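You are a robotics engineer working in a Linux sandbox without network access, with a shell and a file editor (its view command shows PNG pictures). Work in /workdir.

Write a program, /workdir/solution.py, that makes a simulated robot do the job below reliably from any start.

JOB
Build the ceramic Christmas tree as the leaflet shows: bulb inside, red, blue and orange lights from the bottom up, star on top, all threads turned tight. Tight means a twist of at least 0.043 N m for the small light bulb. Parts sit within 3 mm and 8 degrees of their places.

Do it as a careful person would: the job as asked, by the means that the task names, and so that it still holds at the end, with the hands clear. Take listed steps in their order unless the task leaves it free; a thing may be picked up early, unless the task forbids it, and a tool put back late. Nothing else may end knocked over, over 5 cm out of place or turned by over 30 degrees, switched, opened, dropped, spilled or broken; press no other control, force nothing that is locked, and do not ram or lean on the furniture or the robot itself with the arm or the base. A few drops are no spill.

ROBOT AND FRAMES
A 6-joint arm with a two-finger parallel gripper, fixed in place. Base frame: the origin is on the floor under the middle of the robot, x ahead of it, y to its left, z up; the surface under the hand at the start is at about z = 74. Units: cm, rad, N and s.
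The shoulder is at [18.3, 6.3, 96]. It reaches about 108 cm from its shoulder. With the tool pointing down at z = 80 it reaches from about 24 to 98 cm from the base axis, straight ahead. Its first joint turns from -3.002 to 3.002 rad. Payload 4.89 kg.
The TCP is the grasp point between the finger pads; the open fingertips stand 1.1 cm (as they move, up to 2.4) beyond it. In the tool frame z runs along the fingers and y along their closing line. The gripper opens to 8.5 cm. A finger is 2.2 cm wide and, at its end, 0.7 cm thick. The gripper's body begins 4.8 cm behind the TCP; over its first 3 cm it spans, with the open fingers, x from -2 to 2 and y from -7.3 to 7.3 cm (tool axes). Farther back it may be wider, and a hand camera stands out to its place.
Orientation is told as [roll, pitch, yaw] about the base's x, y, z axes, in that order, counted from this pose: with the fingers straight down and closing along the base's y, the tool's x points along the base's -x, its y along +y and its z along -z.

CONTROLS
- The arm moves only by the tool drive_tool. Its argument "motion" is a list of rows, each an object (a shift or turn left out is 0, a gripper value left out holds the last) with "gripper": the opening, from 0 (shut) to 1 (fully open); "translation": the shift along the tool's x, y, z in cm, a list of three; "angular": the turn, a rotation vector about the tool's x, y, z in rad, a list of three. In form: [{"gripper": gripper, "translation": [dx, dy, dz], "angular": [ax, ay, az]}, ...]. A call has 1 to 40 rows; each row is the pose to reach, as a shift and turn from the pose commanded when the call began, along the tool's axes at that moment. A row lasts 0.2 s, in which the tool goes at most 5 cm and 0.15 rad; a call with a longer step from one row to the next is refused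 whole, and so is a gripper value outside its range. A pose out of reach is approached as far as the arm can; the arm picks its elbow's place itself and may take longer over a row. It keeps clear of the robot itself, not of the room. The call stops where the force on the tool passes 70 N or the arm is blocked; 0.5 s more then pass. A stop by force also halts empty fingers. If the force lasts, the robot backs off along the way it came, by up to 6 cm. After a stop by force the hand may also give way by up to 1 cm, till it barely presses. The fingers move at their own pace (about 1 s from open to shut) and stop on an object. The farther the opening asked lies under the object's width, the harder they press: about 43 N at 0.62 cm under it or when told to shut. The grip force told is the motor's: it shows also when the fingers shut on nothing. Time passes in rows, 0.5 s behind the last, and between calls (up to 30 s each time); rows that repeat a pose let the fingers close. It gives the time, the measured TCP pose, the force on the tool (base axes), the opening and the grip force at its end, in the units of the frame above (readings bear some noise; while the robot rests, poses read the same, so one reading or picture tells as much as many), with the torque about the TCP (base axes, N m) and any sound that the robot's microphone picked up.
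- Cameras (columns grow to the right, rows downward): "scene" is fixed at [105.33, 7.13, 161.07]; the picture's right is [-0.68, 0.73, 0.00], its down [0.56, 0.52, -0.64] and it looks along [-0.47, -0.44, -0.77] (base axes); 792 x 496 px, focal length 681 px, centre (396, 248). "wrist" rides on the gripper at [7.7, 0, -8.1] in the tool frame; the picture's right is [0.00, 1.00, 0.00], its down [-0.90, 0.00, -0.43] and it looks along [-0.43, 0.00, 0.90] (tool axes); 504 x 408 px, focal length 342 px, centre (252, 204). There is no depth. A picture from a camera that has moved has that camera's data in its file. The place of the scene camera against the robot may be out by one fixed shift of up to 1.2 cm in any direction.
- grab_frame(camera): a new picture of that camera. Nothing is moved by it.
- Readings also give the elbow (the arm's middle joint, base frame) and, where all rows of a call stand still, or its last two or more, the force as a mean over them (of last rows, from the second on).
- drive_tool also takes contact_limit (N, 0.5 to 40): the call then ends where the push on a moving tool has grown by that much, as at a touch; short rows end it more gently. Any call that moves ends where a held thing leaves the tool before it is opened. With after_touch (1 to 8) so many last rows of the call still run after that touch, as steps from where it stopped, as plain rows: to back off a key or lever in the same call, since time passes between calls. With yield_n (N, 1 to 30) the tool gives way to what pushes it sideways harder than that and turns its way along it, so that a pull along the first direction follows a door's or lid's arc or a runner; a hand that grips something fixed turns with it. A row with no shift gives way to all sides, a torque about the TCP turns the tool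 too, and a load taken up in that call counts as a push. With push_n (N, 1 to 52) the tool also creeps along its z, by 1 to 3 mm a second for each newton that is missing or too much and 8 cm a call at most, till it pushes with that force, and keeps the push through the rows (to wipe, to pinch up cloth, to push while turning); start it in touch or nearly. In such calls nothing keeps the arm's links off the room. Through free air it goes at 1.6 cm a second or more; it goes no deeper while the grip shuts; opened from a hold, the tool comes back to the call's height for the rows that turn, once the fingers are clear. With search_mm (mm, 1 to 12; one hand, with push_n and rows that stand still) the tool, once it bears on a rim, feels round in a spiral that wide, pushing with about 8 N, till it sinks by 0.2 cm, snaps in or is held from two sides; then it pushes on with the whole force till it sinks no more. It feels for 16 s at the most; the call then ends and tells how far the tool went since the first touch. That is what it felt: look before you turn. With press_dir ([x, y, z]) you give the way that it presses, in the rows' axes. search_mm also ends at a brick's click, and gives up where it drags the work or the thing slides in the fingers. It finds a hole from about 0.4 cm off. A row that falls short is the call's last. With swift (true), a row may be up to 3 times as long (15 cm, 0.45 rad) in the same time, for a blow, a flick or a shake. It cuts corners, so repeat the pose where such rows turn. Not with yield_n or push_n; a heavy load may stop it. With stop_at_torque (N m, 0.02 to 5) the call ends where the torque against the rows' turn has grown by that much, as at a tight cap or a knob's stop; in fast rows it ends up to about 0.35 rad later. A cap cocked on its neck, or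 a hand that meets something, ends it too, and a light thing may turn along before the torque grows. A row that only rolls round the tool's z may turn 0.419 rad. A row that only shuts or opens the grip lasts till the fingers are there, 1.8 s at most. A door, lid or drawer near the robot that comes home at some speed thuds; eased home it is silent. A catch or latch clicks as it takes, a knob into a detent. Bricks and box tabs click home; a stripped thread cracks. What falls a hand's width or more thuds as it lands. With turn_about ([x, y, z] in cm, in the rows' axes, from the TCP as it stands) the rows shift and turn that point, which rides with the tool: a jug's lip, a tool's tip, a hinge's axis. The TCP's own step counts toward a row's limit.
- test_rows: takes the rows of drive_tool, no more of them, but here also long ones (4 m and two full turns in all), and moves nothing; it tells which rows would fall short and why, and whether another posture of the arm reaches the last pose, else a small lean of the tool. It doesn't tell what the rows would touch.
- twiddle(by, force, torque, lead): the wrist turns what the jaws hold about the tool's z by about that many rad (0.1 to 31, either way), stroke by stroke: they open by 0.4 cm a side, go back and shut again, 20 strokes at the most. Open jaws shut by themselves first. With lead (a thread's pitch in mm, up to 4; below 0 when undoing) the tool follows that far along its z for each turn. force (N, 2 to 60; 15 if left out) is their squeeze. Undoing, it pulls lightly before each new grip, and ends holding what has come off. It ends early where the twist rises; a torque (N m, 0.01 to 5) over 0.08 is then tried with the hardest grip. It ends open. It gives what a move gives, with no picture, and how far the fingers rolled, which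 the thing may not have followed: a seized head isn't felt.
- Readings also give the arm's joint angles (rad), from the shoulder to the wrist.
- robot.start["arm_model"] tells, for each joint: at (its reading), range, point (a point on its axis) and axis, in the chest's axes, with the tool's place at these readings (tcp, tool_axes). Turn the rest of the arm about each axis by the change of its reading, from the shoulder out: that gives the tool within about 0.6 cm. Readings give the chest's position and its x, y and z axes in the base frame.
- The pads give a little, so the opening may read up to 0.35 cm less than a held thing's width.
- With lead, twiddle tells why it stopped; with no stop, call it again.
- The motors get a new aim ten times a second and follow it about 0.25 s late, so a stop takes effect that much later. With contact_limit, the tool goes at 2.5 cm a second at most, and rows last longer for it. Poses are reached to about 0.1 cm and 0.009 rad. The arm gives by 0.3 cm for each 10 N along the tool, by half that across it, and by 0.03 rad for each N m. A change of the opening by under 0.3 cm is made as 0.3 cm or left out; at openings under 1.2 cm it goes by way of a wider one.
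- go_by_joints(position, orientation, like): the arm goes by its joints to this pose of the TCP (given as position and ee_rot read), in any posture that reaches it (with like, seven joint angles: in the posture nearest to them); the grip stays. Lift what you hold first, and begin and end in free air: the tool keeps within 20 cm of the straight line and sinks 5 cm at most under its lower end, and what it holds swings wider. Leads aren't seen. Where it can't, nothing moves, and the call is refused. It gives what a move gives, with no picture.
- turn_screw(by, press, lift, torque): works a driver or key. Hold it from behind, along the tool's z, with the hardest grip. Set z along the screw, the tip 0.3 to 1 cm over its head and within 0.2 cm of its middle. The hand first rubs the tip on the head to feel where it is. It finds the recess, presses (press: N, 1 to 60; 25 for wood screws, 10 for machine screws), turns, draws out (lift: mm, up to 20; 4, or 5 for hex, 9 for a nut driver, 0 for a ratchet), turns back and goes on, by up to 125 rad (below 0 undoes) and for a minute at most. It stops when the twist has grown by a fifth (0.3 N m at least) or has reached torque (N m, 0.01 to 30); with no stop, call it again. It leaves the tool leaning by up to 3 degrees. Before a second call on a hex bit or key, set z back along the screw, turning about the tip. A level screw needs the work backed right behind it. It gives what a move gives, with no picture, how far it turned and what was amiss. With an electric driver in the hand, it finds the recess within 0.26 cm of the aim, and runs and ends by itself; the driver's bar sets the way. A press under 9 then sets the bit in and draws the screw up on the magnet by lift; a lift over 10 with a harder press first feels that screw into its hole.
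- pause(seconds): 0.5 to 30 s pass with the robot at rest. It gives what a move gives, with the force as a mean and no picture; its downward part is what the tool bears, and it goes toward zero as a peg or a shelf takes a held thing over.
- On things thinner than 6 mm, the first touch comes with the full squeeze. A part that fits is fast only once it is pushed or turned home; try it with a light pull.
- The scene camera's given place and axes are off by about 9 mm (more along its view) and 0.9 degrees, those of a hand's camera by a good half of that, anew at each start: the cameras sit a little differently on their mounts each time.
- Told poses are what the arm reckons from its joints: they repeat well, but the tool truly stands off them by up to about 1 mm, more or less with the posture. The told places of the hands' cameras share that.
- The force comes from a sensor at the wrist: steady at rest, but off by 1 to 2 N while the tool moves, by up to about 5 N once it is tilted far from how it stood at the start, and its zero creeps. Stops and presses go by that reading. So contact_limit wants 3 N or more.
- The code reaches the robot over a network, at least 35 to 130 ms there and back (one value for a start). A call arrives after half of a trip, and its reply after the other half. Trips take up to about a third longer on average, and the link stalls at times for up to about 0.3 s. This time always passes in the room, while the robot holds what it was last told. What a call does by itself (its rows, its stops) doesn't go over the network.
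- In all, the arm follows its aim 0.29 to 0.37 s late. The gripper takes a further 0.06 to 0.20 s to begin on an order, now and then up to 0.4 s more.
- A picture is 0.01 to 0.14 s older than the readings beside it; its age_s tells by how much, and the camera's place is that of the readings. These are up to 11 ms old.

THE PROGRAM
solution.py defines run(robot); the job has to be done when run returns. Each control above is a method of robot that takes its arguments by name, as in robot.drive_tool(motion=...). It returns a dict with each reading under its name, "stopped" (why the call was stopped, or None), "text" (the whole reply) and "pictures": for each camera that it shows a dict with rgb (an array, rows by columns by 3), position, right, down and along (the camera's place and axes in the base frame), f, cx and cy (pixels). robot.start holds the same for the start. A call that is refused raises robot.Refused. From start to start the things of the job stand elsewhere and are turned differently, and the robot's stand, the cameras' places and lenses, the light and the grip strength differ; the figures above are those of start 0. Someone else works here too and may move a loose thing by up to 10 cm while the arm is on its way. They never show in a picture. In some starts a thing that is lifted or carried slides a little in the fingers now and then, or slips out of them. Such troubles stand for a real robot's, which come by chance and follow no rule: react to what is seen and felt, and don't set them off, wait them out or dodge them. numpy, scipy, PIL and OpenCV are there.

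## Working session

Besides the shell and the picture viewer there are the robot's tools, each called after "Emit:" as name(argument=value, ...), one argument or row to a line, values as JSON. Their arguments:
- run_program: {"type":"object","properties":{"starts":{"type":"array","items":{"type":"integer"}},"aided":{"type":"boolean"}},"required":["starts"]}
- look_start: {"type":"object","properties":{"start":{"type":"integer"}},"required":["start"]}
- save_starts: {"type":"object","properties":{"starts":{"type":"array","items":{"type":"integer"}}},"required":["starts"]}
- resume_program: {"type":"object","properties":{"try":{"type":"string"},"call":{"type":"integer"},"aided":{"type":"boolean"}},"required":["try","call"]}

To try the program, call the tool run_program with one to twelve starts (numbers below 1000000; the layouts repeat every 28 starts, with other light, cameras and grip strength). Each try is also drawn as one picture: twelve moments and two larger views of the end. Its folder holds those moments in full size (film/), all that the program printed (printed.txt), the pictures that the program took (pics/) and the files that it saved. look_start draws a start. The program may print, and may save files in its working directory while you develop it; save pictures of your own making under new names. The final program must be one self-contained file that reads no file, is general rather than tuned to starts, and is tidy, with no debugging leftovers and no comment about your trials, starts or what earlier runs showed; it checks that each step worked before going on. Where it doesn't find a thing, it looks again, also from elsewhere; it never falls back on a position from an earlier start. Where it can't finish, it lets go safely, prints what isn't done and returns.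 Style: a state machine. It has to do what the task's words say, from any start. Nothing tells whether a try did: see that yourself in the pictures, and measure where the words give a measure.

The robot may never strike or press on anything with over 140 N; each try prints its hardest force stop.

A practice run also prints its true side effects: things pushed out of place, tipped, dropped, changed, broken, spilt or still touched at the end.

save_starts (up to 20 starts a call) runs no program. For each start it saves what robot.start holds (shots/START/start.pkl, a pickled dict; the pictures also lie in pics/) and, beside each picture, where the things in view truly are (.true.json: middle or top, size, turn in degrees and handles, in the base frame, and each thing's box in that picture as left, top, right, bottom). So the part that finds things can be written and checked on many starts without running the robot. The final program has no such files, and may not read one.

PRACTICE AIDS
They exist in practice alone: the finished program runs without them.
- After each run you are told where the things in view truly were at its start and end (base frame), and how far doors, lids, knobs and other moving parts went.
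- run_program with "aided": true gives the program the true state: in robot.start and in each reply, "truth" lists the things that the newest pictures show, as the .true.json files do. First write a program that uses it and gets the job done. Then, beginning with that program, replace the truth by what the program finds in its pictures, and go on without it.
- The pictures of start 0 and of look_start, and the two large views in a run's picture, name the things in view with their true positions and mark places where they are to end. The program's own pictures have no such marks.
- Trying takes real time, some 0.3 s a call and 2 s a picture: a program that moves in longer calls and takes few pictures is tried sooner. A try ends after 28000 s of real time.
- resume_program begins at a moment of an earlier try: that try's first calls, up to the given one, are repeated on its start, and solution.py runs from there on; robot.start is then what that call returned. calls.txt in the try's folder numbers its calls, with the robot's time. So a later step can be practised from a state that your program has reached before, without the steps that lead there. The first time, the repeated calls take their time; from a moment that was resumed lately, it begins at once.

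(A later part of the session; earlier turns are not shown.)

```bash
cd /workdir; wc -l src/*.py; cat src/a_geometry.py src/b_parts.py
```

```text
   147 src/a_geometry.py
   165 src/b_parts.py
   382 src/c_vision.py
   284 src/d_arm.py
   175 src/e_find.py
   318 src/f_world.py
   222 src/g_plan.py
   201 src/h_skills.py
   288 src/i_builder.py
  2182 total
"""Builds the ceramic Christmas tree: bulb, tree, red, blue and orange lights, star.

The hand camera is calibrated on the holes of the peg board. Every part is found by colour,
then measured by fitting its known shape to the edges in the pictures. Grasps and paths are
checked against a model of the arm and of all that stands on the table. `Builder` is the state
machine. Units are cm, rad and N, in the base frame unless said otherwise.
"""

import functools
import itertools

import cv2
import numpy as np
from scipy.optimize import least_squares
from scipy.sparse.csgraph import dijkstra
from scipy.spatial import ConvexHull, cKDTree
from scipy.spatial.transform import Rotation


class Setback(Exception):
    """A step did not work out; the table has to be looked over before going on."""


# ---------------------------------------------------------------------------------------------
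# Geometry
# ---------------------------------------------------------------------------------------------

UP = np.array([0.0, 0.0, 1.0])
FINGERS_DOWN = np.diag([-1.0, 1.0, -1.0])


def norm(vectors):
    return np.linalg.norm(vectors, axis=-1)


def unit(vectors):
    vectors = np.asarray(vectors, float)
    return vectors / np.maximum(norm(vectors), 1e-9)[..., None]


def wrap(angle, period=2 * np.pi):
    return (angle + period / 2) % period - period / 2


def bearing(vector):
    return np.arctan2(vector[1], vector[0])


def level(angle):
    """The horizontal unit vector with this bearing."""
    return np.array([np.cos(angle), np.sin(angle), 0.0])


def apart(a, b):
    """Horizontal distance."""
    return norm(np.asarray(a)[..., :2] - np.asarray(b)[..., :2])


def angle_between(a, b):
    return np.arccos(np.clip(np.sum(unit(a) * unit(b), -1), -1.0, 1.0))


def rotation(vector):
    return Rotation.from_rotvec(vector).as_matrix()


def rotation_vector(matrix):
    return Rotation.from_matrix(matrix).as_rotvec()


def swing(start, end):
    """The smallest rotation that takes one direction to another."""
    return rotation(unit(np.cross(start, end)) * angle_between(start, end))


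def hand_axes(heading, lean=0.0):
    """Tool axes with the camera behind the heading; a positive lean points the fingers ahead."""
    return rotation(heading * UP) @ rotation([0.0, -lean, 0.0]) @ FINGERS_DOWN


class Pose:
    """A position `p` with axes `R`; `@` composes poses or maps points."""

    def __init__(self, p=(0.0, 0.0, 0.0), R=None):
        self.p = np.array(p, float)
        self.R = np.eye(3) if R is None else np.array(R, float)

    def __matmul__(self, other):
        if isinstance(other, Pose):
            return Pose(self @ other.p, self.R @ other.R)
        return np.asarray(other, float) @ self.R.T + self.p

    def inverse(self):
        return Pose(-self.p @ self.R, self.R.T)

    def shifted(self, shift):
        return Pose(self.p + shift, self.R)

    def turned(self, matrix, pivot):
        return Pose(pivot + matrix @ (self.p - pivot), matrix @ self.R)

    @property
    def axis(self):
        return self.R[:, 2]

    @property
    def tilt(self):
        return angle_between(self.axis, UP)

    @property
    def yaw(self):
        return bearing(self.R[:, 0])


def upright(position, yaw=0.0):
    return Pose(position, rotation(yaw * UP))


def line(start, end, spacing):
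    start, end = np.asarray(start, float), np.asarray(end, float)
    return np.linspace(start, end, int(np.ceil(norm(end - start) / spacing)) + 1)


def ring(radius, z, count=28):
    angles = np.arange(count) * 2 * np.pi / count
    return np.c_[radius * np.cos(angles), radius * np.sin(angles), np.full(count, z)]


def rings(profile):
    """Corner points of the solid of revolution with this (radius, z) profile."""
    return np.vstack([ring(radius, z) for radius, z in profile])


def shell(profile, spacing):
    """Points spread over the surface of a solid of revolution."""
    steps = np.vstack([line(a, b, spacing) for a, b in zip(profile, profile[1:])])
    return np.vstack([ring(r, z, int(2 * np.pi * r / spacing) + 1) for r, z in steps])


def slab(length, width, height, spacing=0.5):
    """Points spread over the top and the sides of a box that stands on the origin."""
    grid = np.array([[x, y, z] for x in line([-length / 2], [length / 2], spacing)[:, 0]
                     for y in line([-width / 2], [width / 2], spacing)[:, 0]
                     for z in line([0.0], [height], spacing)[:, 0]])
    return grid[(np.abs(grid) > np.array([length / 2, width / 2, height]) - 1e-6).any(1)]


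# ---------------------------------------------------------------------------------------------
# The parts. Each has its origin at its lower end and its z axis upward, as it is when built in.
# ---------------------------------------------------------------------------------------------

class Kind:
    """What a part looks like, what room it takes and how it is held."""

    def __init__(self, name, surface, outline=(), colour=None, spot=0.0, area=(0.0, 0.0),
                 grip_at=0.0, room=2.0, width=0.0, squeeze=0.0, balls=(), stem=0.0, weight=0.0):
        self.name = name
        self.surface = surface      # points on its surface
        self.outline = outline      # convex pieces as (corner points, colour)
        self.colour = colour        # the colour by which it is found
        self.spot = spot            # height of the middle of that colour
        self.area = area            # least and most of that colour that a camera sees, cm^2
        self.grip_at = grip_at      # height at which the pads take it
        self.room = room            # how far below that the pads may reach
        self.width = width          # opening when held
        self.squeeze = squeeze      # opening asked for to hold it
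        self.balls = np.array(balls, float).reshape(-1, 4)  # spheres that cover it when carried
        self.stem = stem            # length of the end that goes into a hole
        self.weight = weight


class Thing:
    """A part at a place."""

    def __init__(self, kind, pose):
        self.kind = kind
        self.pose = pose

    @property
    def spot(self):
        return self.pose @ (self.kind.spot * UP)

    @property
    def grip_point(self):
        return self.pose @ (self.kind.grip_at * UP)

    @property
    def surface(self):
        return self.pose @ self.kind.surface

    @property
    def lies(self):
        return self.pose.tilt > 0.9


def light_kind(colour):
    stem = [(0.2, 0.0), (0.24, 0.1), (0.24, 1.2)]
    head = [(0.52, 1.15), (0.6, 1.6), (0.63, 2.1), (0.58, 2.6), (0.42, 3.15), (0.22, 3.58),
            (0.04, 3.8)]
    return Kind(colour + " light", shell(stem + head, 0.35),
                [(rings(head), colour), (rings(stem), colour)], colour, spot=2.15,
                area=(0.5, 4.6), grip_at=2.15, room=0.75, width=1.28, squeeze=0.75, stem=1.15,
                balls=[(0, 0, 0.3, 0.3), (0, 0, 0.8, 0.3), (0, 0, 1.8, 0.7), (0, 0, 3.0, 0.7)])


def bulb_kind():
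    thread = [(0.25, 0.0), (0.55, 0.3), (0.6, 0.6), (0.6, 1.6)]
    glass = [(0.62, 1.6), (1.0, 2.2), (1.19, 3.0), (1.19, 3.6), (1.0, 4.4), (0.62, 4.95),
             (0.1, 5.2)]
    return Kind("bulb", shell(thread + glass, 0.4),
                [(rings(glass), "white"), (rings(thread), "brass")], "white", spot=3.3,
                area=(2.5, 10.0), grip_at=3.15, width=2.2, squeeze=1.85, stem=0.9,
                balls=[(0, 0, 0.6, 0.65), (0, 0, 1.4, 0.7), (0, 0, 2.8, 1.2), (0, 0, 4.0, 1.2)])


def star_kind():
    """The star lies in its own x-z plane."""
    middle = 4.2 * UP
    stalk = [(0.5, 1.2), (0.6, 1.5), (0.6, 2.6), (0.35, 3.3)]
    pin = [(0.22, 0.0), (0.27, 0.1), (0.27, 1.25)]
    hub = [middle + [0.0, 0.55, 0.0], middle - [0.0, 0.55, 0.0]]

    def corner(step, radius):
        return middle + radius * np.array([np.sin(step * np.pi / 5), 0, np.cos(step * np.pi / 5)])

    rays = [np.array([corner(k - 1, 1.05), corner(k, 2.5), corner(k + 1, 1.05)] + hub)
            for k in range(0, 10, 2)]
    edges = [line(ray[1], other, 0.4) for ray in rays for other in ray]
    return Kind("star", np.vstack(edges + [shell(pin + stalk, 0.4)]),
                [(piece, "yellow") for piece in rays + [rings(stalk), rings(pin)]], "yellow",
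                spot=3.7, area=(1.5, 12.0), grip_at=4.2, width=1.16, squeeze=0.6, stem=1.25,
                balls=[(0, 0, 0.35, 0.35), (0, 0, 1.8, 0.7), (0, 0, 4.2, 2.5)])


SEAT_HEIGHT = 3.55      # the foot's shoulder, which the tree stands on
SOCKET_HEIGHT = 5.7     # rim of the bulb's socket
THREAD_LENGTH = 1.6     # how deep the bulb sits when it is screwed home
FOOT_RADIUS = 7.2


def foot_kind():
    body = [(7.1, 0.0), (FOOT_RADIUS, 0.9), (6.0, SEAT_HEIGHT)]
    top = [(3.35, SEAT_HEIGHT), (3.1, 4.7), (2.8, 4.7), (2.8, 3.6)]
    socket = [(1.2, 3.6), (1.2, SOCKET_HEIGHT)]
    return Kind("foot", shell(body + top + socket + [(0.7, SOCKET_HEIGHT)], 0.5),
                [(rings(body), "white"), (rings(socket), "dark")],
                grip_at=5.1, room=0.7, width=2.4, weight=8.5,
                balls=[(*point, 1.4) for radius in (2.0, 4.0, 6.0) for point in ring(radius, 1.4, 18)])


TREE_HEIGHT = 19.9
TREE_RADIUS = 9.4
TIERS = {"red": (8.27, 3.6, 0.0), "blue": (6.28, 8.64, np.pi / 8),
         "orange": (4.38, 13.24, np.pi / 4)}   # radius, height and bearing of the first socket
SOCKETS = [(colour, radius * level(angle + k * np.pi / 2) + z * UP)
           for colour, (radius, z, angle) in TIERS.items() for k in range(4)]
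SOCKET_RADIUS = 0.42


def tree_kind():
    heights = [0.0, 2.0, 3.7, 6.1, 8.0, 8.8, 10.5, 13.3, 15.0, 17.3, TREE_HEIGHT]
    along_branch = [TREE_RADIUS, 8.8, 7.0, 5.7, 5.3, 5.2, 5.5, 3.4, 2.7, 1.3, 1.3]
    between_branches = [7.6, 7.3, 7.2, 7.4, 5.5, 5.0, 4.4, 3.4, 3.0, 1.3, 1.3]
    surface = [ring(0.7, TREE_HEIGHT, 8)]
    for z in np.linspace(0.0, TREE_HEIGHT, 36):
        on, off = np.interp(z, heights, along_branch), np.interp(z, heights, between_branches)
        points = ring(1.0, z, 16 * int(np.ceil(max(on, off) / 1.6)))
        share = np.abs(wrap(bearing(points.T), np.pi / 4)) / (np.pi / 8)
        points[:, :2] *= (on + (off - on) * share)[:, None]
        surface.append(points)
    surface += [place + shell([(0.8, -2.5), (0.75, 0.05)], 0.5) for _, place in SOCKETS]
    neck = rings([(1.28, 17.3), (1.28, 19.7), (1.1, TREE_HEIGHT)])
    crown = rings([(2.7, 15.2), (1.35, 17.5)])
    balls = [(*point, 2.2) for point in ring(7.4, 2.0, 16)]
    balls += [(0, 0, 6.5, 6.5), (0, 0, 11.0, 5.5), (0, 0, 2.0, 2.0)]
    return Kind("tree", np.vstack(surface), [(neck, "green"), (crown, "green")],
                grip_at=18.9, width=2.64, balls=balls, weight=5.8)


WOOD_HEIGHT = 2.0
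BOARD_HOLES = np.array([[x, y, WOOD_HEIGHT] for x in (-6.75, -2.25, 2.25, 6.75)
                        for y in (-5.0, 0.0, 5.0)])
BOARD_HOLE_RADIUS = 0.35
LEAFLET_SLOPE = np.array([0.0, np.cos(1.08), np.sin(1.08)])
LEAFLET_TREES = [(13.1, 4.1), (0.0, 4.0), (-13.2, 12.6), (0.0, 12.6), (13.2, 11.5), (13.2, 21.0)]
LEAFLET_BLANKS = [(x, up) for x in (-18.5, -6.6, 6.6, 19.0) for up in (4.0, 12.6)]


def on_leaflet(across, up):
    return np.array([across, 0.0, 0.0]) + up * LEAFLET_SLOPE


LEAFLET_FACE = np.vstack([line(on_leaflet(x, 0.0), on_leaflet(x, 30.0), 0.75)
                          for x in np.linspace(-21.0, 21.0, 57)])


def leaflet_kind():
    """Its origin is the middle of the lower edge; it leans back along its own y."""
    stand = [line([x, y, 0.0], [x, y, 1.8 * min(y, 14.0)], 2.0)
             for x in (-21.0, 21.0) for y in np.arange(2.0, 20.0, 2.0)]
    corners = np.array([on_leaflet(x, up) for x in (-21.0, 21.0) for up in (0.0, 29.7)])
    return Kind("leaflet", np.vstack([LEAFLET_FACE] + stand), [(corners, "white")])


LIGHTS = {colour: light_kind(colour) for colour in TIERS}
BULB, STAR, FOOT, TREE = bulb_kind(), star_kind(), foot_kind(), tree_kind()
SMALL_KINDS = [*LIGHTS.values(), BULB, STAR]
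BOARD = Kind("board", slab(17.9, 14.3, WOOD_HEIGHT))
BLOCK = Kind("block", slab(6.0, 6.0, WOOD_HEIGHT), [(slab(6.0, 6.0, WOOD_HEIGHT, 6.0), "wood")])
LEAFLET = leaflet_kind()
```

```bash
cd /workdir; cat src/d_arm.py src/g_plan.py
```

```text
# ---------------------------------------------------------------------------------------------
# The room that the arm takes
# ---------------------------------------------------------------------------------------------

ARM_BASE = np.array([6.0, 0.0, 96.0])
UPPER_ARM, FOREARM = 42.5, 39.2
WRIST_SIDE, WRIST_BACK, HAND_LENGTH = 13.4, 10.0, 24.22
FULL_OPENING = 8.5
WRIST_CAMERA = Pose([7.7, 0.0, -8.1], np.array([[0.0, -0.902, -0.431], [1.0, 0.0, 0.0],
                                                [0.0, -0.431, 0.902]]))


def fingertip(opening):
    """How far the fingers stand out beyond the TCP."""
    return np.sqrt(5.7 ** 2 - (opening / 2 - 0.6) ** 2) - 3.3


def finger_pieces(opening):
    """Corner points of the convex pieces of both fingers, in the tool frame."""
    inner, tip = opening / 2, fingertip(opening)
    pad = [(inner, tip), (inner + 0.75, tip), (inner + 1.35, tip - 0.7), (inner, tip - 4.0),
           (inner + 1.35, tip - 4.0)]
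    links = [(inner + 0.3, tip - 3.7), (inner + 3.5, tip - 4.0), (7.0, -6.0), (0.5, -6.0)]
    return [np.array([[x, side * y, z] for x in (-half, half) for y, z in piece])
            for side in (-1, 1) for piece, half in ((pad, 1.1), (links, 1.95))]


@functools.lru_cache(maxsize=64)
def hand_balls(opening):
    """Spheres (x, y, z, radius) that cover the hand, in the tool frame."""
    inner, tip = opening / 2, fingertip(opening)
    knuckle, elbow = (inner + 2.6, tip - 4.9), (5.5 + 0.1 * opening, -6.2)
    finger = [((inner + 0.35, tip - 0.33), (inner + 0.35, tip - 3.4), 0.42, (-0.77, 0.0, 0.77)),
              ((inner + 0.85, tip - 1.2), (inner + 0.85, tip - 3.8), 0.6, (-0.58, 0.58)),
              ((inner + 1.2, tip - 4.6), knuckle, 1.15, (-1.1, 1.1)),
              (knuckle, elbow, 1.25, (-1.0, 1.0)),
              ((1.3, -6.0), (inner + 1.2, tip - 4.6), 1.15, (-1.1, 1.1)),
              ((1.2, -6.9), (4.8, -7.6), 2.4, (0.0,))]
    balls = [(x, side * y, z, radius) for start, end, radius, columns in finger
             for y, z in line(start, end, 1.3 * radius) for x in columns for side in (-1, 1)]
    balls += [(0.0, 0.0, z, 4.4) for z in (-11.2, -13.5)]
    balls += [(x, 0.0, z, 2.1) for x in (7.5, 9.0) for z in (-8.7, -10.2)] + [(5.2, 0, -12, 2.0)]
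    balls += [(-4.2, y, z, 1.7) for y in (-0.9, 0.9) for z in (-8.9, -11.0)]
    return np.array(balls)


class Posture:
    """How the arm stands for each of a list of tool poses."""

    LINK_RADIUS = 5.4

    def __init__(self, poses):
        self.p = np.array([pose.p for pose in poses])
        self.R = np.array([pose.R for pose in poses])
        axis = self.R[:, :, 2]
        wrist = self.p - HAND_LENGTH * axis
        distance = np.maximum(apart(wrist, ARM_BASE), WRIST_SIDE + 1.0)
        self.pan = bearing((wrist - ARM_BASE).T) - np.arcsin(WRIST_SIDE / distance)
        ahead = np.c_[np.cos(self.pan), np.sin(self.pan), np.zeros(len(poses))]
        left = np.cross(UP, ahead)
        back = unit(np.cross(left, axis))
        self.roll = np.arctan2(-np.sum(back * self.R[:, :, 1], 1), np.sum(back * self.R[:, :, 0], 1))
        corner = wrist + WRIST_BACK * back
        end = corner - WRIST_SIDE * left
        span = norm(end - ARM_BASE)
        rise = np.arctan2(end[:, 2] - ARM_BASE[2], np.sum((end - ARM_BASE) * ahead, 1)) + np.arccos(
            np.clip((UPPER_ARM ** 2 + span ** 2 - FOREARM ** 2) / (2 * UPPER_ARM * span), -1, 1))
        elbow = ARM_BASE + UPPER_ARM * (np.cos(rise)[:, None] * ahead + np.sin(rise)[:, None] * UP)
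        self.links = np.stack([end + (elbow - end) * share for share in (0.15, 0.3, 0.45, 0.6)]
                              + [corner - left * step for step in (0.0, 4.5, 9.0, 14.0)]
                              + [wrist + back * step for step in (5.0, 11.5)]
                              + [wrist + axis * step for step in (-1.5, 3.0, 7.0)], 1)
        # What is left, roughly in cm, before a joint limit or a singular posture is met.
        self.spare = np.min([UPPER_ARM + FOREARM - 0.6 - span, span - 22.0, distance - 24.0,
                             30.0 * (0.88 - np.abs(np.sum(axis * left, 1))),
                             15.0 * (2.95 - np.abs(self.roll))], 0)


class Obstacles:
    """Points on things, a level below which nothing may go, and a fence that keeps off walls."""

    FAR = 3.0

    def __init__(self, points, floor, fence):
        self.points, self.floor, self.fence = cKDTree(points), floor, fence

    def ball_gaps(self, centres, radii, raised=0.0):
        """The least gap for each row of spheres, up to FAR."""
        radii = np.broadcast_to(radii, centres.shape[1])
        gaps = np.minimum(centres[..., 2] - self.floor - raised,
                          -(centres[..., :2] @ self.fence[:, :2].T + self.fence[:, 2]).max(-1))
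        for group in (radii < 1.5, radii >= 1.5):
            if group.any():
                gaps[:, group] = np.minimum(gaps[:, group], self.points.query(
                    centres[:, group], distance_upper_bound=radii[group].max() + self.FAR)[0])
        return np.minimum((gaps - radii).min(1), self.FAR)

    def gaps(self, poses, opening, load=None, raised=0.0):
        """The room left round arm, hand and load at each pose; -inf where it is out of reach."""
        posture, balls = Posture(poses), hand_balls(round(opening, 1))
        if load is not None:
            balls = np.vstack([balls, np.c_[load.pose @ load.kind.balls[:, :3],
                                            load.kind.balls[:, 3]]])
        gaps, able = np.full(len(poses), -np.inf), posture.spare > 0
        if able.any():
            centres = posture.p[able, None] + balls[:, :3] @ posture.R[able].transpose(0, 2, 1)
            gaps[able] = np.minimum(self.ball_gaps(centres, balls[:, 3], raised),
                                    self.ball_gaps(posture.links[able], Posture.LINK_RADIUS, raised))
        return gaps

    def in_sight(self, eyes, targets, skip=1.5):
        """Whether each line of sight is free, up to `skip` before its target."""
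        eyes, targets = np.broadcast_arrays(np.atleast_2d(eyes), np.atleast_2d(targets))
        steps = np.arange(skip, 30.0, 0.7)[:, None]
        spots = targets[:, None] + unit(eyes - targets)[:, None] * steps
        blocked = np.isfinite(self.points.query(spots, distance_upper_bound=0.55)[0])
        return ~(blocked & (steps[:, 0] < norm(eyes - targets)[:, None])).any(1)


# ---------------------------------------------------------------------------------------------
# Paths. A station is (x, y, z, heading, lean, side lean), the heading unwound as the wrist is.
# ---------------------------------------------------------------------------------------------

def station(pose):
    posture = Posture([pose])
    heading, pitch, side = Rotation.from_matrix(pose.R @ FINGERS_DOWN).as_euler("ZYX")
    unwound = posture.pan[0] - posture.roll[0]
    return np.r_[pose.p, unwound + wrap(heading - unwound), -pitch, side]


def poses_at(stations):
    turns = Rotation.from_euler("ZYX", stations[:, 3:] * [1.0, -1.0, 1.0]).as_matrix()
    return [Pose(place, turn @ FINGERS_DOWN) for place, turn in zip(stations[:, :3], turns)]


def effort(a, b):
    """About how far the parts of the hand move between stations."""
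    return norm((a - b) * [1.0, 1.0, 1.0, 9.0, 20.0, 20.0])


def detour_stations(start, goal, table, keep_lean):
    """Stations over both ends and round the middle of a way."""
    stations = []
    for end in (start, goal):
        inward = np.r_[unit((ARM_BASE - end[:3]) * [1.0, 1.0, 0.0]), 0.0, 0.0, 0.0]
        back = np.r_[-poses_at(end[None])[0].axis, 0.0, 0.0, 0.0]
        stations += [end + back * step for step in (4.0, 10.0)]
        stations += [end + np.eye(6)[2] * rise + inward * rise * slope
                     for rise in (2.5, 5.0, 9.0, 14.0, 20.0, 28.0) for slope in (0.0, 0.5)]
    spread = np.random.default_rng(0)
    for _ in range(110):
        middle = start + (goal - start) * spread.uniform()
        middle[:2] += spread.normal(0.0, 11.0, 2)
        middle[2] = max(middle[2], table + spread.uniform(8.0, 36.0))
        if not keep_lean:
            middle[3] = start[3] + (goal[3] - start[3]) * spread.uniform()
            middle[4:] *= spread.integers(2)
        stations.append(middle)
    return np.array(stations)


def find_path(start, goal, obstacles, opening, load=None):
    """Stations that lead from one pose to another with room to spare, or None."""
    ends = np.array([station(start), station(goal)])
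    keep_lean = load is not None and load.kind in (TREE, FOOT)

    def gaps(stations):
        return obstacles.gaps(poses_at(stations), opening, load, raised)

    def roomy(stations, margin):
        """Near a tight end less room is asked for."""
        away = effort(stations[:, None], ends)
        needed = np.minimum(at_ends + 0.5 * away, 0.85 * np.maximum(at_ends, 0) + 0.1 * away) - 0.1
        return (gaps(stations) >= np.minimum(needed.min(1), margin)) | (away[:, 0] < 1.5)

    bare = Obstacles(ARM_BASE[None], obstacles.floor, obstacles.fence)
    raised = np.clip(bare.gaps([start, goal], opening, load).min() - 0.5, 0.0, 2.5)
    at_ends = gaps(ends)
    if not np.isfinite(at_ends[1]):
        return None
    at_ends[0] = at_ends[0] if np.isfinite(at_ends[0]) else 0.5
    detours = detour_stations(*ends, obstacles.floor, keep_lean)
    for margin in (2.0, 0.7):
        nodes = np.vstack([ends, detours[roomy(detours, margin)]])
        costs, passed = effort(nodes[:, None], nodes) + 6.0, set()
        for _ in range(300):
            lengths, towards = dijkstra(costs, indices=1, return_predecessors=True)
            if not np.isfinite(lengths[0]):
                break
            way = [0]
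            while way[-1] != 1:
                way.append(towards[way[-1]])
            for a, b in zip(way, way[1:]):
                count = int(effort(nodes[a], nodes[b]) / 1.2) + 2
                if (a, b) not in passed and not roomy(np.linspace(nodes[a], nodes[b], count),
                                                      margin).all():
                    costs[a, b] = costs[b, a] = np.inf
                    break
                passed.add((a, b))
            else:
                return nodes[way]
    return None


# ---------------------------------------------------------------------------------------------
# The arm
# ---------------------------------------------------------------------------------------------

class Arm:
    """Moves the hand, takes pictures and keeps the newest readings."""

    def __init__(self, robot):
        self.robot = robot
        self.camera, self.scene_camera = Camera(), Camera()
        self.load = None        # the Thing in the fingers, its pose in the tool frame
        self.aim = None         # the tool axes last commanded
        self.note(robot.start)

    def note(self, reply):
        turn = Rotation.from_euler("xyz", reply["ee_rot"]).as_matrix()
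        self.pose = Pose(reply["position"], turn @ FINGERS_DOWN)
        self.opening = float(np.clip(reply["opening"], 0.0, FULL_OPENING))
        self.force = np.array(reply.get("mean force", reply["contact_force"]), float)
        if self.aim is None or norm(rotation_vector(self.aim.T @ self.pose.R)) > 0.012:
            self.aim = self.pose.R
        return reply

    def follow(self, stations, pace, opening=None, touch=None):
        """Go straight from station to station, `pace` cm a row. True if ended by a touch."""
        poses = []
        for a, b in zip(stations, stations[1:]):
            count = int(max(norm((b - a)[:3]) / pace,
                            np.abs(b - a)[3:].sum() / min(0.135, 0.05 * pace))) + 1
            poses += poses_at(np.linspace(a, b, count + 1)[1:])
            poses += poses[-1:]
        poses += poses[-1:]
        origin = Pose(self.pose.p, self.aim)
        options = {} if touch is None else {"contact_limit": touch}
        while poses:
            rows = []
            while poses and len(rows) < 40 and (not rows or norm(np.array(rows[-1]["angular"])) < 2.8):
                last = poses.pop(0)
                step = origin.inverse() @ last
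                rows.append({"translation": step.p.tolist(),
                             "angular": rotation_vector(step.R).tolist()})
            if opening is not None:
                rows[0]["gripper"] = opening / FULL_OPENING
            origin, self.aim = last, last.R
            stop = self.note(self.robot.drive_tool(motion=rows, **options))["stopped"]
            if stop and touch is not None and "as was asked" in stop:
                return True
            if stop:
                raise Setback("the arm stopped: " + stop)
        return False

    def move(self, goal, pace=1.5, opening=None, touch=None):
        return self.follow([station(self.pose), station(goal)], pace, opening, touch)

    def shift(self, offset, pace=1.5, touch=None):
        return self.move(Pose(self.pose.p + offset, self.aim), pace, touch=touch)

    def travel(self, goal, obstacles, opening=None):
        """Go to a pose by a way that keeps clear of everything."""
        if opening is not None and opening < self.opening - 0.3:
            self.grip(opening)
        path = find_path(self.pose, goal, obstacles, self.opening, self.load)
        if path is None:
            raise Setback("no free way for the arm")
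        heavy = self.load is not None and self.load.kind in (TREE, FOOT)
        self.follow(path, 1.8 if heavy else 4.4 if self.load is None else 3.5)
        if opening is not None and opening > self.opening + 0.3:
            self.grip(opening)

    def grip(self, opening):
        self.note(self.robot.drive_tool(motion=[{"gripper": opening / FULL_OPENING}] * 2))

    def picture(self):
        data = self.robot.grab_frame(camera="wrist")["pictures"]["wrist"]
        return Picture(data, self.camera, [self.pose @ piece for piece in finger_pieces(self.opening)])

    def scene_picture(self):
        return Picture(self.robot.grab_frame(camera="scene")["pictures"]["scene"], self.scene_camera)


# ---------------------------------------------------------------------------------------------
# Choosing how to hold a part and where to put the hand
# ---------------------------------------------------------------------------------------------

SPINS = np.arange(32) * np.pi / 16
LEANS = {"light": (0.1, 0.25, 0.4, 0.6, 0.8, 1.0), "star": (0.0, 0.2, 0.4, 0.6, 0.8),
         "tree": (0.0, 0.2, 0.4, 0.6, 0.8, 0.95, 1.1, 1.2), "foot": (0.0, 0.15, 0.3, 0.45, 0.6),
         "bulb": (0.0, 0.3, 0.6), "lying": (0.7, 0.85, 1.0, 1.15), "turn over": (1.3, 1.57, 1.9, 2.3)}


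class Hold:
    """A way to hold a part. `lean` is the angle between its axis and the hand's."""

    def __init__(self, kind, lean, lying=False):
        self.kind, self.lean, self.lying = kind, lean, lying
        self.opening = kind.width + (2.0 if kind is TREE else 1.1)
        slant, room = (lean - np.pi / 2, kind.width / 2 - 0.16) if lying else (lean, kind.room)
        inset = min(1.0, room / (1.1 * abs(np.sin(slant)) + np.cos(slant)))
        self.contact = np.array([1.1 * (1 - inset) * np.sign(slant), 0.0,
                                 fingertip(kind.width) - inset])
        self.grip_at = kind.grip_at + 0.15 * lying
        self.pose = Pose(self.contact) @ Pose(self.grip_at * UP, hand_axes(0.0, lean)).inverse()

    def depth(self, held):
        """How deep the part can go into a hole before the pads are near the rim."""
        corners = held.inverse() @ [[x, 0.0, fingertip(self.kind.width)] for x in (-1.1, 1.1)]
        return min(self.kind.stem, corners[:, 2].min() - 0.22)

    def spins(self, pose):
        """The poses that this part has to the hand, all of which look the same."""
        if self.lying:
            angles = [bearing(-UP @ pose.R) + np.pi]
        else:
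            angles = (0.0, np.pi) if self.kind is STAR else SPINS
        return [pose @ upright((0.0, 0.0, 0.0), angle) for angle in angles]


class Way:
    """A hand pose with a free, straight way between it and `hand` shifted by `exit`."""

    def __init__(self, hand, exit, worth):
        self.hand, self.exit, self.worth = hand, exit, worth

    @property
    def hover(self):
        return self.hand.shifted(self.exit)


def best_way(places, hold, held, obstacles, rise, slanted=False):
    """The roomiest way for the hand with the part, `held` so, at one of these poses; or None."""
    hands = [place @ held.inverse() for place in places]
    ways = [Way(hand, rise * UP, 0.0) for hand in hands]
    if slanted:
        ways += [Way(hand, rise * UP - 0.8 * rise * hand.axis * [1.0, 1.0, 0.0], -0.05)
                 for hand in hands]
    gaps, load = np.full(len(ways), 0.9), Thing(hold.kind, held)
    for share in (0.0, 1.0, 0.15, 0.3, 0.5, 0.75):
        poses = [way.hand.shifted(share * way.exit) for way in ways]
        found = obstacles.gaps(poses, hold.opening, load if share * rise > 2.2 else None)
        gaps = np.minimum(gaps, found + (0.3 if share == 0.0 else 0.0))
        keep = (found > 0.14) & (Posture(poses).spare > 0.4)
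        ways, gaps = [way for way, good in zip(ways, keep) if good], gaps[keep]
        if not ways:
            return None
    posture = Posture([way.hover for way in ways])
    for way, worth in zip(ways, gaps + 0.05 * np.minimum(posture.spare, 5.0)
                          - 0.04 * np.abs(posture.roll)):
        way.worth += worth
    return max(ways, key=lambda way: way.worth)


def way_to_pick(thing, hold, obstacles):
    return best_way(hold.spins(thing.pose), hold, hold.pose, obstacles, 5.5, slanted=True)


def way_to_hole(mouth, hold, held, obstacles, yaws=SPINS):
    """The best way to put the part upright into the hole with this mouth."""
    places = [upright(mouth - hold.depth(held) * UP, yaw) for yaw in yaws]
    return best_way(places, hold, held, obstacles, 3.4)


def holds_for(thing):
    """The holds with which a part can be taken as it is and then stood upright."""
    name = "lying" if thing.lies else thing.kind.name.split()[-1]
    return [Hold(thing.kind, lean, thing.lies) for lean in LEANS[name]]


def lean_worth(hold):
    """A moderate lean lets the camera see the end of a light and keeps the pads well on it."""
    best = 0.8 if hold.lying else 0.4 if hold.kind in LIGHTS.values() else 0.0
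    return -0.45 * abs(hold.lean - best)


def best_hold(holds, *way_finders):
    """The hold for which all these functions find the best ways, with its worth; or None."""
    best = None
    for hold in holds:
        worths = []
        for find in way_finders:
            way = find(hold)
            if way is None:
                break
            worths.append(way.worth)
        else:
            worth = min(worths) + 0.2 * np.mean(worths) + lean_worth(hold)
            if best is None or worth > best[1]:
                best = hold, worth
    return best


def mouth_of(tree, place):
    part = seat(tree, place)
    return part.pose @ (part.kind.stem * UP)


def star_yaws(tree):
    """The star is to stand in line with a pair of red lights."""
    return tree.yaw + np.arange(4) * np.pi / 2


class Planner:
    """Judges places and orders before the arm is sent there."""

    CLEARING = 11.6     # loose parts this near the tree's axis are in its way

    def __init__(self, world):
        self.world = world

    def fixed(self, *extra):
        """Obstacles as they will be once the parts have been taken from where they are."""
        world = self.world
        lights = [thing for thing in world.loose if thing.kind is not STAR]
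        return world.obstacles(lights + [world.foot, world.tree, world.bulb], extra)

    def tree_worth(self, pose):
        """How well the hand gets at the worst place of a tree that stands so; None if not."""
        tree, worst = Thing(TREE, pose), np.inf
        places = sorted(range(TOP + 1), key=lambda place: -apart(mouth_of(pose, place), ARM_BASE))
        obstacles = self.fixed(tree)
        for place in places:
            part = seat(pose, place)
            yaws = star_yaws(pose) if place == TOP else SPINS[::2]
            found = best_hold(holds_for(part)[:4], lambda hold: way_to_hole(
                mouth_of(pose, place), hold, hold.pose, obstacles, yaws))
            if found is None:
                return None
            worst = min(worst, found[1])
        return worst

    def tree_yaws(self, site):
        """Yaws (within a quarter turn) at which a tree on this site can be finished, best first."""
        yaws = np.arange(6) * np.pi / 12
        worths = [self.tree_worth(upright(site + SEAT_HEIGHT * UP, yaw)) for yaw in yaws]
        return sorted(((worth, yaw) for worth, yaw in zip(worths, yaws) if worth is not None),
                      reverse=True)

    def can_screw(self, site):
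        """Whether the upright hand can turn freely over a bulb in a foot on this site."""
        world = self.world
        outward = bearing(site - ARM_BASE)
        hands = [Pose(site + height * UP, hand_axes(outward + turn))
                 for height in (8.5, 14.0) for turn in np.linspace(-2.4, 2.4, 13)]
        obstacles = world.obstacles([world.foot, world.bulb])
        return obstacles.gaps(hands, 4.0).min() > 0.6 and Posture(hands).spare.min() > 1.0

    def in_the_way(self, site):
        return [thing for thing in self.world.loose if thing.kind in LIGHTS.values()
                and apart(thing.spot, site) < self.CLEARING]

    def choose_site(self):
        """Where the tree is to be built: where the foot stands, unless that is out of reach."""
        world = self.world
        here = world.foot.pose.p
        lights = [thing for thing in world.loose if thing.kind in LIGHTS.values()]
        spots = world.free_spots(FOOT_RADIUS + 2.0, lights + [world.foot, world.bulb])
        tall = np.vstack([thing.surface for thing in world.things() if thing.kind in (STAR, TREE)])
        spots = spots[cKDTree(tall[:, :2]).query(spots[:, :2])[0] > TREE_RADIUS + 3.0]
        spots = spots[(apart(spots, ARM_BASE) < 84.0) & (apart(spots, here) > 2.5)]
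        costs = apart(spots, here) + [3.0 * len(self.in_the_way(spot)) for spot in spots]
        tried = []
        for site in [here, *spots[np.argsort(costs)]]:
            if len(tried) > 40 or any(apart(site, other) < 2.5 for other in tried):
                continue
            tried.append(site)
            if self.can_screw(site):
                yaws = self.tree_yaws(site)
                if len(yaws) >= 2 and yaws[0][0] > 0.6:
                    return site.copy()
        raise Setback("there is no place at which the hand gets at all sides of the tree")

    def free_board_holes(self):
        world = self.world
        return [mouth for mouth in world.board.pose @ BOARD_HOLES
                if all(apart(mouth, thing.spot) > 2.5 for thing in world.loose)]

    def next_light(self, colour):
        """(light, hold, place) for the next light of a colour; hold and place may be None."""
        world = self.world
        lights = [thing for thing in world.loose if thing.kind is LIGHTS[colour]]
        places = [place for place, socket in enumerate(SOCKETS)
                  if socket[0] == colour and place not in world.fitted]
        if len(lights) < len(places):
            raise Setback(f"a {colour} light is not to be seen")
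        holds, everything = holds_for(seat(world.tree.pose, places[0])), world.obstacles()
        to_socket = {place: {hold: way_to_hole(mouth_of(world.tree.pose, place), hold, hold.pose,
                                               everything) for hold in holds} for place in places}
        table = {}
        for light in lights:
            around = world.obstacles([light])
            to_light = {hold: None if light.lies else way_to_pick(light, hold, around)
                        for hold in holds}
            for place in places:
                table[light, place] = best_hold(holds, to_light.get, to_socket[place].get)
        order = max(itertools.permutations(lights, len(places)), key=lambda order: sum(
            -5.0 if table[pair] is None else table[pair][1] for pair in zip(order, places)))
        pairs = [pair for pair in zip(order, places) if table[pair] is not None]
        if not pairs:
            return order[0], None, None
        light, place = max(pairs, key=lambda pair: table[pair][1])
        return light, table[light, place][0], place
```

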